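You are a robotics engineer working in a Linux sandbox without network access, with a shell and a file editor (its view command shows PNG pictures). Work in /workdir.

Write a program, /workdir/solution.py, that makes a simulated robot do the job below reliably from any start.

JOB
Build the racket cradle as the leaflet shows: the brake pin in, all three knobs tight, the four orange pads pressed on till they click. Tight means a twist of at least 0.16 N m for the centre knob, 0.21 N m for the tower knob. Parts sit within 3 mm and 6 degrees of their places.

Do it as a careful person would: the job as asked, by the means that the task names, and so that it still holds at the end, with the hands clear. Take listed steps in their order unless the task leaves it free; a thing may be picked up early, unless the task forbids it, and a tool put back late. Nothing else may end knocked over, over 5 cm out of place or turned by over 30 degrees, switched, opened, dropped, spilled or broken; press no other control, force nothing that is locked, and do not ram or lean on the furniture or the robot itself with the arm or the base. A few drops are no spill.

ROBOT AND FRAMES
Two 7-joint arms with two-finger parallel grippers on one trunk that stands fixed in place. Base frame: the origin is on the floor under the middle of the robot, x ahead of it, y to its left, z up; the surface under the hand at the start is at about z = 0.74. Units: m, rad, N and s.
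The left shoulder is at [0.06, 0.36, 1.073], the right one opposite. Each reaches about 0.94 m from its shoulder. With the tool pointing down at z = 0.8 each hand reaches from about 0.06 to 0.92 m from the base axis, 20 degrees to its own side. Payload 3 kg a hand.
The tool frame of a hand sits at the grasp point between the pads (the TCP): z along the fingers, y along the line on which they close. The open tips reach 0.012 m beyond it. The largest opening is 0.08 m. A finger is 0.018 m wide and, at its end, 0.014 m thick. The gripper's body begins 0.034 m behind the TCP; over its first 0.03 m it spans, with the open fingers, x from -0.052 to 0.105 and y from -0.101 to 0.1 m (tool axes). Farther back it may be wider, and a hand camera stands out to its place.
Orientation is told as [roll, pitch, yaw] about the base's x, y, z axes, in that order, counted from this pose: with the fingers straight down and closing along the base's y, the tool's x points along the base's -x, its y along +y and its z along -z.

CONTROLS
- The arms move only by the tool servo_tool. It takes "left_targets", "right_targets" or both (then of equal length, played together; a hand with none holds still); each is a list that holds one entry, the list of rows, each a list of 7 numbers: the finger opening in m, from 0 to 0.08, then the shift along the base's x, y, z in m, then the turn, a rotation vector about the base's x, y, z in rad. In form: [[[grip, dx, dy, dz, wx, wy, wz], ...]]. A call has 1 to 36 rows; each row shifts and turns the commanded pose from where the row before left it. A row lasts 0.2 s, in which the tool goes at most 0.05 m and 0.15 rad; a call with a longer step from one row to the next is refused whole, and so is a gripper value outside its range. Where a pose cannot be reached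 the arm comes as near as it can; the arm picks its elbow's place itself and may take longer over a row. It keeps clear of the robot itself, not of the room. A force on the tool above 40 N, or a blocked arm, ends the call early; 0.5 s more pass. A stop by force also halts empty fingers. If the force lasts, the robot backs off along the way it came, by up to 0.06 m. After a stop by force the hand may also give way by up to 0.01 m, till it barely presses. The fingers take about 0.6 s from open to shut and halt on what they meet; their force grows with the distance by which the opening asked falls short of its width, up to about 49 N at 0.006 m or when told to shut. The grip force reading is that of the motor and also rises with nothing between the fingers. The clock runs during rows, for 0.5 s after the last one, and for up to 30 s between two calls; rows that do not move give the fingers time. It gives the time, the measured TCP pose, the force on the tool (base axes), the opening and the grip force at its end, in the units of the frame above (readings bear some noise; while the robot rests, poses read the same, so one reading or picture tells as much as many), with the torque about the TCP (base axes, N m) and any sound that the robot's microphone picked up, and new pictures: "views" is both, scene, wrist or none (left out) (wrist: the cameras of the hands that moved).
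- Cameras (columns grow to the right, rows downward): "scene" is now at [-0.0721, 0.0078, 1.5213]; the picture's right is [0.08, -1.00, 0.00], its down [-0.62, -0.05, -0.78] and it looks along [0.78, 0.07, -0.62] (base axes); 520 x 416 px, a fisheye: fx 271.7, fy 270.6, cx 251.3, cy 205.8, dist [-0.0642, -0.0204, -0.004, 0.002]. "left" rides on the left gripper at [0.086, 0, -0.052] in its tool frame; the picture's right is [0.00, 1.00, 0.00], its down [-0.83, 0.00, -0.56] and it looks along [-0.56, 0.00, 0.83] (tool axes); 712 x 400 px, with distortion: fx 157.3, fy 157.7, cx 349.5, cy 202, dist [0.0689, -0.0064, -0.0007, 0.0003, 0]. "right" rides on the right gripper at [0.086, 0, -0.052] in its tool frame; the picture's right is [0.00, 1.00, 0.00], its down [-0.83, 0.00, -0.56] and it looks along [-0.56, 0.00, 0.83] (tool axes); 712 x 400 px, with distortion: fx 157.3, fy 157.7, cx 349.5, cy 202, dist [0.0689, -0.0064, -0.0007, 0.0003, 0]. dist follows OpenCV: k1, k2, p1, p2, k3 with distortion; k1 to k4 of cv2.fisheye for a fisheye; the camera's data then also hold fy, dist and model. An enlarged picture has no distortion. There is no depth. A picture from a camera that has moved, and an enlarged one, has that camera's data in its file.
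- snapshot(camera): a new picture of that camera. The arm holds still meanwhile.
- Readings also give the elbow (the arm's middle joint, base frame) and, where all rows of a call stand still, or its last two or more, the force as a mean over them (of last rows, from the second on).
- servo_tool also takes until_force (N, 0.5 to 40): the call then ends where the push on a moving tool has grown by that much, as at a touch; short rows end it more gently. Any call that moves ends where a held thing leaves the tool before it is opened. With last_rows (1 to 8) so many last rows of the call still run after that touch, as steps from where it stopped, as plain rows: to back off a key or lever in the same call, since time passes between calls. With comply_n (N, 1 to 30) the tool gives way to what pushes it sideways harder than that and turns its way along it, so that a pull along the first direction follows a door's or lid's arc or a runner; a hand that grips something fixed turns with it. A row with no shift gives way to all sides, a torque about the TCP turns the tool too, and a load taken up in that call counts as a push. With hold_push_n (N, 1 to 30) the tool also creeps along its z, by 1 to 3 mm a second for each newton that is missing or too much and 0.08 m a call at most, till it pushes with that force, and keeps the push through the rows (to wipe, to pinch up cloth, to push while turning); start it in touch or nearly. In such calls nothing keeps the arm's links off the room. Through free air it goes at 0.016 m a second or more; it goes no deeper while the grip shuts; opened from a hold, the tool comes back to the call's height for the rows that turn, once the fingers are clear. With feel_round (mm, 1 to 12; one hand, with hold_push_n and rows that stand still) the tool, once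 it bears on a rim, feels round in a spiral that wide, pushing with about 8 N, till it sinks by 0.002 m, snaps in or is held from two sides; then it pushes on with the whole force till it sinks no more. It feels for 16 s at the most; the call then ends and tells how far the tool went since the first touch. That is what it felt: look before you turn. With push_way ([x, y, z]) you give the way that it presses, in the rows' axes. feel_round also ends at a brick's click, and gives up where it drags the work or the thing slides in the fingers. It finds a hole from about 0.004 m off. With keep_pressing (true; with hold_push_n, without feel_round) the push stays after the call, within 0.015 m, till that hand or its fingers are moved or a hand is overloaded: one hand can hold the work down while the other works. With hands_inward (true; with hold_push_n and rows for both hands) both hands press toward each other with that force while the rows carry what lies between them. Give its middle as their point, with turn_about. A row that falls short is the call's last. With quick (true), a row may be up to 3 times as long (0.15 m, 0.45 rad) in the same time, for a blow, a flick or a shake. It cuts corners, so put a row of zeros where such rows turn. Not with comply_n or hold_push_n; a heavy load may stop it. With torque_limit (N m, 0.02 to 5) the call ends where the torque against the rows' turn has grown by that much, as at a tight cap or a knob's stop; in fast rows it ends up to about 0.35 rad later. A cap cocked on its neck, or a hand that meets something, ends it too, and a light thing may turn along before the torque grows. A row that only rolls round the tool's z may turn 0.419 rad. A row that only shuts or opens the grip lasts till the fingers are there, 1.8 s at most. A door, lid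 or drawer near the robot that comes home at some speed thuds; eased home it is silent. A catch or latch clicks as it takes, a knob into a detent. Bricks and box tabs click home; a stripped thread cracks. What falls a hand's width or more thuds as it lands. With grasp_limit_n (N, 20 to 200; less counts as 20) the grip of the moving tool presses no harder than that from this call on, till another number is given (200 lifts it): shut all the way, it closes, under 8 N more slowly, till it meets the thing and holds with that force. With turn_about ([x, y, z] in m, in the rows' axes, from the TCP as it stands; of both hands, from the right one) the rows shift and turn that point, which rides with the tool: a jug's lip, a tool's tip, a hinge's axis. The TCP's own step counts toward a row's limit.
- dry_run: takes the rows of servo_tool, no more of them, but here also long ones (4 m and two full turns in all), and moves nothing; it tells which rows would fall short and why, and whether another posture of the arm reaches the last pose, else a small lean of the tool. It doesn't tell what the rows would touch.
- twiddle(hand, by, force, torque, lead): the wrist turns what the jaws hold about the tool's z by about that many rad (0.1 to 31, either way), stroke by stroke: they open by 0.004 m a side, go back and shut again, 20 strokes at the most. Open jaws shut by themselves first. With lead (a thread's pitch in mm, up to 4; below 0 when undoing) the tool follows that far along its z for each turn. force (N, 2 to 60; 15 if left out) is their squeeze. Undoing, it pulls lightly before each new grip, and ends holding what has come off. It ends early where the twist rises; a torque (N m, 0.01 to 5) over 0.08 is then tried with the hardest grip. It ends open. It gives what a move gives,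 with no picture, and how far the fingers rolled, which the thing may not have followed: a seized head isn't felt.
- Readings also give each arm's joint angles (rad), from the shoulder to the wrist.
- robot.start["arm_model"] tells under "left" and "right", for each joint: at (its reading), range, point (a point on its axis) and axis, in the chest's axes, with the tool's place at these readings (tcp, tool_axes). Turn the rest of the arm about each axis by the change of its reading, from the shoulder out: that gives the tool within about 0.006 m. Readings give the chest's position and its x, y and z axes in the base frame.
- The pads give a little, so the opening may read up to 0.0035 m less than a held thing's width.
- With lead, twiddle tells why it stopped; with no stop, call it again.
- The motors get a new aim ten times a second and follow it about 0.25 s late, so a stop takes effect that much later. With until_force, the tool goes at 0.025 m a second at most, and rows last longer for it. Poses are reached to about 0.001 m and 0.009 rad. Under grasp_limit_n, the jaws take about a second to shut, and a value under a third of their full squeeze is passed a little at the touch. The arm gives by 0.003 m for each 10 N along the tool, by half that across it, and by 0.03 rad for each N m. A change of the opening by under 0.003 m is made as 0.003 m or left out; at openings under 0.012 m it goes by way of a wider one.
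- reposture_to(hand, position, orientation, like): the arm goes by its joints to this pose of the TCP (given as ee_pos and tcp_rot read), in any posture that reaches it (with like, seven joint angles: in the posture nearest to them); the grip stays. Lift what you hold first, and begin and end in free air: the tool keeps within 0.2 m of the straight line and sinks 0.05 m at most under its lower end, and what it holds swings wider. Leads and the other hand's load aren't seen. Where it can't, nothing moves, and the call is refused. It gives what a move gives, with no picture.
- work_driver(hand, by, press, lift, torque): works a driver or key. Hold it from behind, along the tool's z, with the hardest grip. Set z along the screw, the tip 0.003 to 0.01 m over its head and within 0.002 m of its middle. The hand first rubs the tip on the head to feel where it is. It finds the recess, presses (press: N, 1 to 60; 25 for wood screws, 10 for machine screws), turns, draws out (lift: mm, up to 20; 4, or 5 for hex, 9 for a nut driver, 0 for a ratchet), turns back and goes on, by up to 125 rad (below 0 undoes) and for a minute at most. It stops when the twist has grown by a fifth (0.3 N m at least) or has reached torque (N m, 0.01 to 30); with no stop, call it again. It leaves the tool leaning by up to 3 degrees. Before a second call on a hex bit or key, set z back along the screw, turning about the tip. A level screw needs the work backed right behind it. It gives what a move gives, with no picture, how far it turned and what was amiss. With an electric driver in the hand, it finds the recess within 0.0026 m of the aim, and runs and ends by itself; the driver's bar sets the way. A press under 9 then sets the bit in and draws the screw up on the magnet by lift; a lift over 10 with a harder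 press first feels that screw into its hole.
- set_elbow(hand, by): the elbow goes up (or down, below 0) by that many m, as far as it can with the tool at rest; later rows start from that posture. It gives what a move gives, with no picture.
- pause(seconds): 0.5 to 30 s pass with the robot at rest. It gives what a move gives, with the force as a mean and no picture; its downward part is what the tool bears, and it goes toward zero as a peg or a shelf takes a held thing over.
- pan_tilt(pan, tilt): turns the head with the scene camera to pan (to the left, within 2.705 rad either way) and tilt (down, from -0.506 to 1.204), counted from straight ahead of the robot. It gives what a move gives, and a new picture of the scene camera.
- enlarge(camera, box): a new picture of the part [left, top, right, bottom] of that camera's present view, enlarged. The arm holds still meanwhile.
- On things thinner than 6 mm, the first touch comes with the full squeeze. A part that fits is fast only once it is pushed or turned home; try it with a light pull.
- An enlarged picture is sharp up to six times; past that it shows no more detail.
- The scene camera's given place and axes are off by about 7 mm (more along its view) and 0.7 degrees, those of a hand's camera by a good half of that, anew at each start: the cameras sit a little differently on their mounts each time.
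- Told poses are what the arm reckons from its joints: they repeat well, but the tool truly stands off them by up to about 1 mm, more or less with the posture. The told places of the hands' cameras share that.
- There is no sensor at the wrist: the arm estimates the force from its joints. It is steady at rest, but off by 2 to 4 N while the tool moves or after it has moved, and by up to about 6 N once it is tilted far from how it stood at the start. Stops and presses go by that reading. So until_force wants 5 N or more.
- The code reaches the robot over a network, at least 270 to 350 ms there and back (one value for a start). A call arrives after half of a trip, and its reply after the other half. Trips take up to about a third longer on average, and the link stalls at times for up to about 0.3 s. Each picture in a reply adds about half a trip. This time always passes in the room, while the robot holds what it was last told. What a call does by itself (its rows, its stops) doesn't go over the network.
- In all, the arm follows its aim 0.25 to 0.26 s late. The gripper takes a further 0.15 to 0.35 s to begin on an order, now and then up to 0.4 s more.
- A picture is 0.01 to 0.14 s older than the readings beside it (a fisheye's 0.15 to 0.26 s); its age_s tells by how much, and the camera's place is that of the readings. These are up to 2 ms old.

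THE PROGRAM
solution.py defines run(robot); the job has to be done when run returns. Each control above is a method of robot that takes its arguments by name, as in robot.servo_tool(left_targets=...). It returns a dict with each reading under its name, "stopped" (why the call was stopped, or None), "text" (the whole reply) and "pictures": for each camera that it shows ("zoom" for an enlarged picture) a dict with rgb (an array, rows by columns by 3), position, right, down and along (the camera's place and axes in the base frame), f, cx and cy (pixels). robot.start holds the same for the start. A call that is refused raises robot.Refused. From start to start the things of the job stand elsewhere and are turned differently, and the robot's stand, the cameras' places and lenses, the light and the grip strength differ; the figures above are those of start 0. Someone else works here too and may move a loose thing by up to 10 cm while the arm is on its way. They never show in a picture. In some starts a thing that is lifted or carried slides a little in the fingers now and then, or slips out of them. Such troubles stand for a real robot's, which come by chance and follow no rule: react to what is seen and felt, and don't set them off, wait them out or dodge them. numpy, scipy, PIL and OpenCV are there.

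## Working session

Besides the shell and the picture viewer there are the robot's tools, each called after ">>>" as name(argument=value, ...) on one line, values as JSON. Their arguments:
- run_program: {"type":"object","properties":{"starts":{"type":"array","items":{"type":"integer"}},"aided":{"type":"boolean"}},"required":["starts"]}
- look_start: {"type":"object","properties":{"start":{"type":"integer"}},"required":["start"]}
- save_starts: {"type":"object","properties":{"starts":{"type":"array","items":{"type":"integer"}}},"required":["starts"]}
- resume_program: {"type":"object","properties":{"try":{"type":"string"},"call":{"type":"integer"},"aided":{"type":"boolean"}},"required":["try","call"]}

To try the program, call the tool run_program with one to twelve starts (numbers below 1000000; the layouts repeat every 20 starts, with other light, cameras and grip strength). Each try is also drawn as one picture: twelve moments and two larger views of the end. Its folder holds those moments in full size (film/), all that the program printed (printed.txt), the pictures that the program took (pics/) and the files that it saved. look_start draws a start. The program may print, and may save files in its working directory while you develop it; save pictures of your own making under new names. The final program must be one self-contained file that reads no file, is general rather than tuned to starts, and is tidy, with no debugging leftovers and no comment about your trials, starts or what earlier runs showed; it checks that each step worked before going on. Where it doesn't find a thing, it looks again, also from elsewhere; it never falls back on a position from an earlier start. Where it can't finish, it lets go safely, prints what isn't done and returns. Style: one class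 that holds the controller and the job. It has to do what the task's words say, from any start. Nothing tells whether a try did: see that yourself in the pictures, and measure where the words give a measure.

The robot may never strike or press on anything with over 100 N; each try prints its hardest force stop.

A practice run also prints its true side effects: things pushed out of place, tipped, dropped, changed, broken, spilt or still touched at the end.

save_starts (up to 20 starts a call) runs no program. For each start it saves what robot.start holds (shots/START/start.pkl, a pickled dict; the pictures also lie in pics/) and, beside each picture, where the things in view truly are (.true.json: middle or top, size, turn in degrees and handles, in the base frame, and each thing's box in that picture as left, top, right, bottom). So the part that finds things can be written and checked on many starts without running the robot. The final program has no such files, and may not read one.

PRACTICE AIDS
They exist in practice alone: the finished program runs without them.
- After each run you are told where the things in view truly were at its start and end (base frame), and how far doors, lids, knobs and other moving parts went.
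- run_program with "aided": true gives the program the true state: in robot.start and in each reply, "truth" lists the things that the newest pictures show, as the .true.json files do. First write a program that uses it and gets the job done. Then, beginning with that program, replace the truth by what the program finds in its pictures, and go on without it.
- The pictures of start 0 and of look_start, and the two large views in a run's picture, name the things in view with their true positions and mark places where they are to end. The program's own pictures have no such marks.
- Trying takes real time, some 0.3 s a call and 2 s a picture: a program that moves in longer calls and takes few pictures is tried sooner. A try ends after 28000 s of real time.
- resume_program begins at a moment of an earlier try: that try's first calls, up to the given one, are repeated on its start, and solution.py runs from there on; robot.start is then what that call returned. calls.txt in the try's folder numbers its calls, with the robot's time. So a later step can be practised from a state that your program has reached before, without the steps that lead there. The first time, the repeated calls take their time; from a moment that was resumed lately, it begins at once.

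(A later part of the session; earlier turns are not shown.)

View /tmp/a.png

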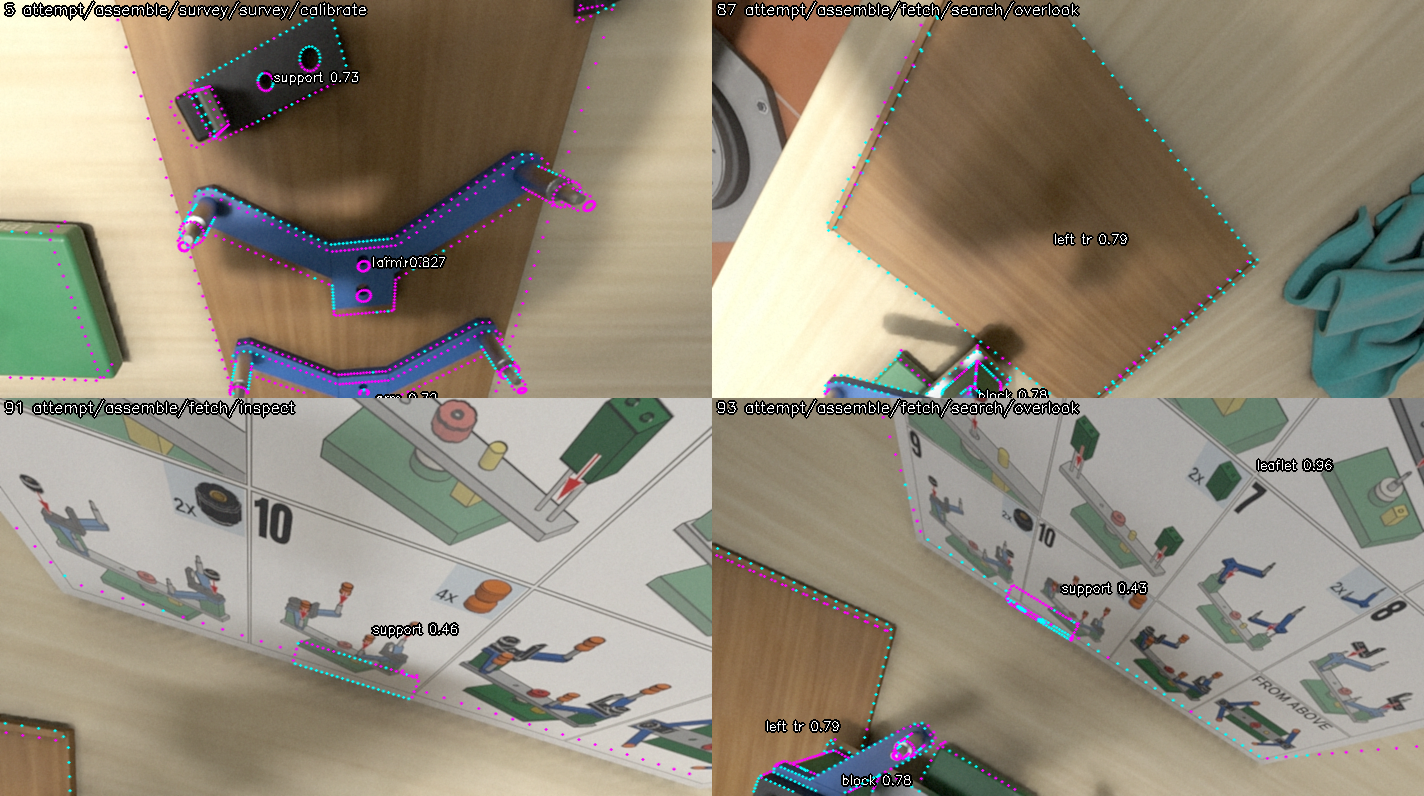

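```bash
cd /workdir; ls; wc -l src/*.py; cat src/d_finding.py
```

```text
build.py
dev
pics
runs
shots
solution.py
src
src_v023
src_v025
src_v027
start0
   177 src/a_geometry.py
   128 src/b_models.py
   190 src/c_edges.py
   314 src/d_finding.py
   261 src/e_reach.py
  1103 src/f_job.py
  2173 total
# ---------------------------------------------------------------------------------- finding things

TABLE_TINT = np.array([0.13, 0.27])
TABLE_WIDTH = 1330.0
FAR = 1100.0


def within(view, bounds):
    """Tells which pixels look at the part of the table between two corners."""
    grid = np.stack(np.meshgrid(np.arange(0, view.size[0], 4), np.arange(0, view.size[1], 4)), -1)
    ground = on_level(view, grid, TABLE + 10)[..., :2]
    mask = ((ground > bounds[0]) & (ground < bounds[1])).all(-1).astype(np.uint8)
    return cv2.resize(mask, tuple(view.size), interpolation=cv2.INTER_NEAREST) > 0


def tints(rgb):
    """log(red / green) and log(green / blue) of each pixel, and its lightness."""
    level = np.log(cv2.GaussianBlur(rgb.astype(np.float32), (0, 0), 1.0) + 6)
    return level[..., :2] - level[..., 1:], level[..., 1]


def table_tint(view, bounds):
    """The tint of the bare table in this camera, against which all colours are told."""
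    values = tints(view.rgb)[0][(view.rgb.max(2) < 248) & (view.rgb[..., 1] > 90) & within(view, bounds)][::7]
    tint = TABLE_TINT
    for width in (0.13, 0.1, 0.07, 0.05, 0.04):
        near = values[norm(values - tint) < width]
        tint = np.median(near, 0) if len(near) > 30 else tint
    return tint


def without_holes(mask):
    outlines, family = cv2.findContours(mask.astype(np.uint8), cv2.RETR_CCOMP, cv2.CHAIN_APPROX_SIMPLE)
    holes = [hole for hole, parent in zip(outlines, family[0, :, 3] if outlines else [])
             if parent >= 0 and cv2.contourArea(hole) < 0.4 * cv2.contourArea(outlines[parent])]
    return cv2.drawContours(mask.astype(np.uint8), holes, -1, 1, -1) > 0


def colour_masks(view, tint):
    values, light = tints(view.rgb)
    red, yellow = values[..., 0] - tint[0], values[..., 1] - tint[1]
    light = light - np.percentile(light[::4, ::4], 80)
    blown = view.rgb[..., 1] > 248
    glare = blown & (view.rgb[..., 2] < 238)
    plain = (red + yellow < -0.11) & (yellow < -0.06) & (yellow > -0.4) & (red > -0.22) & ~glare
    green = (red < -0.17 - 0.2 * np.maximum(yellow - 0.4, 0)) & (yellow > -0.13)
    black = plain & (light < -0.2) | (light < -1.5) & (np.abs(red) < 0.17) & (np.abs(yellow) < 0.33)
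    return {'green': green,
            'blue': (yellow < -0.36) & (red < 0),
            'yellow': (yellow > 0.22) & (red < 0.1 + 0.05 * yellow) & ~green,
            'orange': (red > 0.27) & (red + yellow > 0.68) & (red < 0.45 + 0.4 * yellow) & (light > -2),
            'red': without_holes((red > 0.5) & (red > 0.45 + 0.4 * yellow)),
            'wood': (red > 0.11) & (red < 0.36) & (yellow > 0.05) & (yellow < 0.55),
            'room': (red > -0.17) & (red < 0.075) & (np.abs(yellow) < 0.085) | glare,
            'black': without_holes(black), 'white': without_holes(plain & (light > -0.8)),
            'grey': plain & ~blown, 'metal': plain, 'paper': plain & ~blown & (light > -0.8),
            'vague': plain | (light < -1.2)}


def outline(view, thing, canvas, value, colour=None, origin=(0, 0), scale=1.0):
    """Paints the thing's solids, or those of one colour, as the view shows them."""
    for solid in thing.shape.solids:
        if colour in (None, solid.colour):
            corners = apply(thing.pose, solid.corners)
            if ((corners - view.pose[:3, 3]) @ view.pose[:3, 2]).max() > 5:
                pixels = np.clip((project(view, corners) - origin) * scale, -4000, 4000)
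                cv2.fillConvexPoly(canvas, cv2.convexHull((pixels * 8).astype(np.int32)), value, cv2.LINE_8, 3)
    return canvas


def plan_view(view, corners, cell):
    """A camera at the view's place that looks straight down on the table between two corners."""
    plan = Record(pose=frame(view.pose[:3, 3], np.diag([1.0, -1, -1])), f=(view.pose[2, 3] - TABLE) / cell, axis=0)
    pixels = project(plan, np.c_[corners, [TABLE, TABLE]])
    plan.axis, plan.size = -pixels.min(0), np.ptp(pixels, axis=0).astype(int)
    plan.source = project(view, on_level(plan, np.dstack(np.meshgrid(*map(np.arange, plan.size))), TABLE))
    return plan


def floor_at(point, things):
    """The height of the table, tray or base plate under a point."""
    height = TABLE
    for thing in things:
        if thing.kind in ('base', *TRAYS):
            plate = thing.shape.solids[0].corners.max(0)
            if (np.abs(apply(inverse(thing.pose), point)[:2]) < plate[:2]).all():
                height = max(height, thing.pose[2, 3] + plate[2])
    return height


def resting(shape, axes, spot, things):
    """The pose in which a shape with these axes rests with its middle over the spot."""
    place = np.r_[spot[:2], 0] - axes @ shape.middle
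    place[2] = floor_at(np.r_[spot[:2], TABLE], things) - (shape.corners @ axes[2]).min()
    return frame(place, axes)


def grounded(thing, things):
    """The thing's pose, put exactly on its floor if it is nearly there."""
    gap = min(corner[2] - floor_at(corner, things) for corner in apply(thing.pose, thing.shape.corners))
    return shifted(thing.pose, -gap * UP * (abs(gap) < 2.5))


def resting_on_sight(view, shape, axes, pixel, things):
    pose = resting(shape, axes, on_level(view, pixel, TABLE + 20), things)
    for _ in range(2):
        pose = resting(shape, axes, on_level(view, pixel, apply(pose, shape.middle)[2]), things)
    return pose


def rest_axes(shape, step):
    for index, (rest, period) in enumerate(shape.rests):
        for yaw in np.arange(0, max(period, 1e-3) - 1e-6, step):
            yield index, rot(0, 0, yaw) @ rest


def outline_guesses(view, kind, patch, evidence, things):
    """Slides the outline of every resting pose over a patch of pixels, and rates the best overlap of each."""
    shape = SHAPES[kind]
    colours = sorted({solid.colour for solid in shape.solids}, key=lambda colour: colour != shape.colour)
    ground = on_level(view, patch, TABLE)
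    spot = np.median(ground, 0)
    cell = min(shape.radius / 22, 1.2 if kind == 'pin' else 5)
    room = 1.5 * shape.radius * np.array([[-1], [1]])
    plan = plan_view(view, np.percentile(ground[:, :2], (1, 99), axis=0) + room, cell)
    window = np.dstack([cv2.remap(evidence(colour), plan.source.astype(np.float32), None, cv2.INTER_LINEAR)
                        for colour in colours])
    guesses = []
    for rest, axes in rest_axes(shape, 0.175 if kind == 'pin' else np.clip(9 / shape.radius, 0.06, 0.26)):
        thing = thing_of(kind, resting_on_sight(plan, shape, axes, project(plan, spot), things))
        pixels = project(plan, apply(thing.pose, shape.corners))
        corner = pixels.min(0)
        label = np.zeros(np.minimum(np.ptp(pixels, axis=0) + 2, plan.size).astype(int)[::-1], np.uint8)
        for index, colour in enumerate(colours, 1):
            outline(plan, thing, label, index, colour, corner)
        stamp = np.dstack([label == index + 1 for index in range(len(colours))]).astype(np.float32)
        _, overlap, _, at = cv2.minMaxLoc(cv2.matchTemplate(window, stamp, cv2.TM_CCORR))
        if overlap > 0.12 * (label == 1).sum():
            thing.pose = resting_on_sight(plan, shape, axes, project(plan, centre(thing)) + at - corner, things)
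            thing.rest, thing.score = rest, overlap
            guesses.append(thing)
    return guesses


def agreement(view, thing, things):
    """The share of a thing's edges that the picture bears out; a part that hardly shows gets little."""
    found, expected = edge_support(view, thing, things, max(1.2, 0.3 / pixel_size(view, centre(thing))))
    if thing.kind not in FIXTURES and not thing.carrier:
        expected = max(expected, 0.6 * len(facing_edges(thing.shape, apply(inverse(thing.pose), view.pose[:3, 3]))))
    return found / (expected + 6)


def colour_share(view, thing, things):
    area = outline(view, thing, np.zeros(view.size[::-1] // 2, np.uint8), 1, thing.shape.colour, scale=0.5)
    for other in (*view.screens, *things):
        if other is not thing and other.kind not in FIXTURES and centre(other)[2] > centre(thing)[2]:
            outline(view, other, area, 0, scale=0.5)
    filled = view.masks[thing.shape.colour][::2, ::2][:area.shape[0], :area.shape[1]][area > 0]
    return filled.sum() / (len(filled) + 1)


def clash(thing, things):
    """The share of a loose part's surface that lies well inside other parts."""
    points = apply(thing.pose, thing.shape.skin[::3])
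    buried = np.zeros(len(points), bool)
    for other in things if thing.kind in PARTS and not thing.carrier else []:
        near = norm(centre(other) - centre(thing)) < other.shape.radius + thing.shape.radius
        if near and other is not thing and other.kind in ('base', *PARTS):
            buried |= inside(other.shape.solids, apply(inverse(other.pose), points), -2.5)
    return buried.mean()


def rate(views, thing, things):
    """Rates a pose by its edges, by the colour within its outline and by the room that it has."""
    thing.score = np.mean([agreement(view, thing, things) * min(1.0, 0.25 + colour_share(view, thing, things))
                           for view in views]) * (1 - min(0.6, 2 * clash(thing, things)))
    return thing.score


def shown_share(view, thing, things):
    facing = facing_edges(thing.shape, apply(inverse(thing.pose), view.pose[:3, 3]))
    return len(visible_edges(view, thing, things)) / (len(facing) + 1)


def settle(views, thing, things, doubt=3.0):
    """Fits a thing as it rests and, if it is loose, as leaning too; keeps the clearly better fit."""
    reaches = reaches_for(views[0], thing, doubt)
    height, tilt = (0.01, 1e-4) if thing.kind in FIXTURES else (0.1 if len(views) == 1 else 0.6, 0.002)
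    refine(views, thing, [2 * doubt, 2 * doubt, height, tilt, tilt, 0.3], reaches, things)
    if rate(views, thing, things) > 0.2 and thing.kind not in FIXTURES:
        free, others = copied(thing), [other for other in things if other is not thing]
        refine(views, free, [5, 5, 4, 0.25, 0.25, 0.3], reaches, others)
        sunk = TABLE - apply(free.pose, free.shape.corners)[:, 2].min()
        if rate(views, free, others) > thing.score + 0.04 and sunk < 3:
            thing.pose, thing.score = free.pose, free.score
    return thing.score


def hole_contrast(view, thing, z):
    """How much darker the middle of a round part's end face at height z is than the face around it."""
    outward = thing.pose[:3, 2] * np.sign(z - thing.shape.middle[2])
    if unit(view.pose[:3, 3] - apply(thing.pose, (0, 0, z))) @ outward < 0.12:
        return None
    spots = [project(view, apply(thing.pose, np.c_[circle(radius, count=12), np.full(12, z)])) for radius in (1.8, 7)]
    inner, outer = (sample(view.tones[..., 0], spot[None]) for spot in spots)
    return 1 - np.median(inner) / np.median(outer)


def find_hole_end(views, pad):
    """Turns a pad's pose end for end if the views show its hole at the top, or none at the bottom."""
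    doubts = [side * (contrast - 0.08) for view in views for side, z in ((-1, 0), (1, 2 * pad.shape.middle[2]))
              if (contrast := hole_contrast(view, pad, z)) is not None]
    if sum(doubts) > 0:
        pad.pose = pad.pose @ turned(np.eye(4), (HALF_TURN, 0, 0), pad.shape.middle)


def best_fit(view, guesses, things):
    """Of the guesses with the best outlines, refines those whose edges agree most and returns the best."""
    for thing in guesses:
        thing.score *= 1 - min(0.5, clash(thing, things))
    guesses = sorted(guesses, key=lambda thing: -thing.score)
    first = {thing.rest: thing for thing in guesses[::-1] if thing.score > 0.6 * guesses[0].score}
    guesses = [thing for thing in guesses[:24] if thing.score > 0.8 * guesses[0].score]
    rough = {}
    for thing in guesses:
        found, expected = edge_support(view, thing, things, max(1.5, 1.0 / pixel_size(view, centre(thing))))
        rough[id(thing)] = found / (expected + 6) + 0.5 * thing.score / guesses[0].score
    finalists = {id(thing): thing for thing in (*sorted(guesses, key=lambda t: -rough[id(t)])[:4], *first.values())}
    doubt = np.clip(0.08 * guesses[0].shape.radius, 3, 10)
    return max(finalists.values(), key=lambda thing: settle([view], thing, things, doubt))


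def detect(view, kind, things, bounds, least=0.42):
    """Finds the things of a kind that the view shows within the bounds, apart from those already known."""
    shape, found = SHAPES[kind], []
    taken = np.zeros(view.size[::-1], np.uint8)
    for thing in (*view.screens, *things):
        if thing.kind == 'base' and shape.colour != 'green':
            outline(view, thing, outline(view, thing, taken, 1, 'yellow'), 1, 'metal')
        elif thing.kind not in TRAYS:
            outline(view, thing, taken, 1)
    allowed = within(view, bounds)
    spent = ~allowed

    def evidence(colour):
        against = -1.0 * view.masks['room'] if kind in FIXTURES else np.where(view.masks['vague'], -0.25, -1.0)
        weight = (0.5, -0.1) if colour == 'metal' else (np.where(patch | (colour != shape.colour), 1.0, 0.4), against)
        return np.where(covered, 0, np.where(view.masks[colour] & allowed, *weight)).astype(np.float32)

    for _ in range(2 * shape.count + 4):
        covered = cv2.dilate(taken, np.ones((3, 3))) > 0
        mask = (view.masks[shape.colour] & ~covered & ~spent).astype(np.uint8)
        mask = cv2.morphologyEx(cv2.morphologyEx(mask, cv2.MORPH_OPEN, np.ones((3, 3))), cv2.MORPH_CLOSE, np.ones((5, 5)))
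        count, labels, stats, middles = cv2.connectedComponentsWithStats(mask)
        ground = on_level(view, middles[1:], TABLE + 15) if count > 1 else []
        sizes = [area * pixel_size(view, spot) ** 2 * (sight(view, middle) @ view.pose[:3, 2]) / shape.area
                 for area, spot, middle in zip(stats[1:, 4], ground, middles[1:])]
        fitting = [index for index, size in enumerate(sizes, 1) if 0.15 < size < 7 and stats[index, 4] > 20]
        if not fitting or len(found) > shape.count:
            break
        index = min(fitting, key=lambda i: abs(np.log(sizes[i - 1])))
        patch = labels == index
        guesses = outline_guesses(view, kind, np.argwhere(patch)[::3, ::-1], evidence, things)
        best = best_fit(view, guesses, [*things, *found]) if guesses else None
        if best and best.score > least:
            found.append(best)
            taken |= cv2.dilate(outline(view, best, np.zeros_like(taken), 1), np.ones((3, 3)))
        if not best or best.score <= least or sizes[index - 1] < 1.3:
            spent |= patch
    return sorted(found, key=lambda thing: -thing.score)


def find_leaflet(view, things, bounds):
    """Finds the leaflet by its foot: the straight near edge of a patch of paper with print on it."""
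    free = within(view, bounds).astype(np.uint8)
    for thing in (*view.screens, *things):
        outline(view, thing, free, 0)
    free = cv2.erode(free, np.ones((11, 11)))
    paper = view.masks['paper'] & (free > 0)
    marks = (cv2.morphologyEx(tints(view.rgb)[1], cv2.MORPH_BLACKHAT, np.ones((9, 9))) > 0.08) & (free > 0)
    marks &= cv2.dilate(paper.astype(np.uint8), np.ones((5, 5))) > 0
    printed = cv2.morphologyEx(marks.astype(np.uint8), cv2.MORPH_CLOSE, np.ones((35, 35)))
    mask = cv2.erode(printed, np.ones((9, 9))) | (paper & cv2.dilate(printed, np.ones((41, 41))))
    mask = cv2.morphologyEx(cv2.morphologyEx(mask, cv2.MORPH_OPEN, np.ones((5, 5))), cv2.MORPH_CLOSE, np.ones((9, 9)))
    found = []
    for patch in cv2.findContours(mask, cv2.RETR_EXTERNAL, cv2.CHAIN_APPROX_NONE)[0]:
        ground = on_level(view, patch[:, 0], TABLE)
        turns = [ground @ rot(0, 0, yaw) for yaw in np.arange(-40, 41) / 80]
        feet = [points[points[:, 0] < points[:, 0].min() + 12] for points in turns]
        best = int(np.argmax([np.exp((foot[:, 0].min() - foot[:, 0]) / 12).sum() for foot in feet]))
        axes, foot = rot(0, 0, (best - 40) / 80), feet[best]
        found.append(thing_of('leaflet', frame(axes @ (foot.min(0) + foot.max(0)) / 2, axes)))
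        found[-1].score = 1 - abs(np.ptp(foot[:, 1]) / np.ptp(SHAPES['leaflet'].corners[:, 1]) - 1)
    return sorted([thing for thing in found if thing.score > 0.5], key=lambda thing: -thing.score)


def table_bounds(views, base):
    """The table's near right and far left corner, from the place and the length of its front edge."""
    xs, ys = np.arange(centre(base)[0] - 50, 100, -3.0), centre(base)[1] + np.arange(-1000, 1001, 10.0)
    cells = np.stack(np.meshgrid(xs, ys, TABLE, indexing='ij'), -1)[:, :, 0]
    drop = np.zeros((len(xs) - 8, len(ys)))
    for view in views:
        pixels = project(view, cells)
        light = np.log(sample(view.tones[..., 1], pixels))
        drop = np.maximum(drop, (light[:-8] - light[8:]) * in_picture(view, pixels[8:]))
    strength = np.percentile(drop[:, 50:140], 30, axis=1)
    rows = np.flatnonzero(strength >= 0.7 * strength.max())
    row = int(np.median(rows[rows < rows[0] + 10]))
    edge = cv2.morphologyEx((drop[row] > 0.3 * strength[row]).astype(np.uint8), cv2.MORPH_CLOSE, np.ones((25, 1)))
    gaps = np.r_[0, np.flatnonzero(edge == 0), len(ys) - 1]
    right, left = ys[gaps[gaps < 100].max()] + 5, ys[gaps[gaps > 100].min()] - 5
    return np.array([(xs[row + 4], right), (FAR, np.clip(right + TABLE_WIDTH, left - 30, left + 120))])
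```

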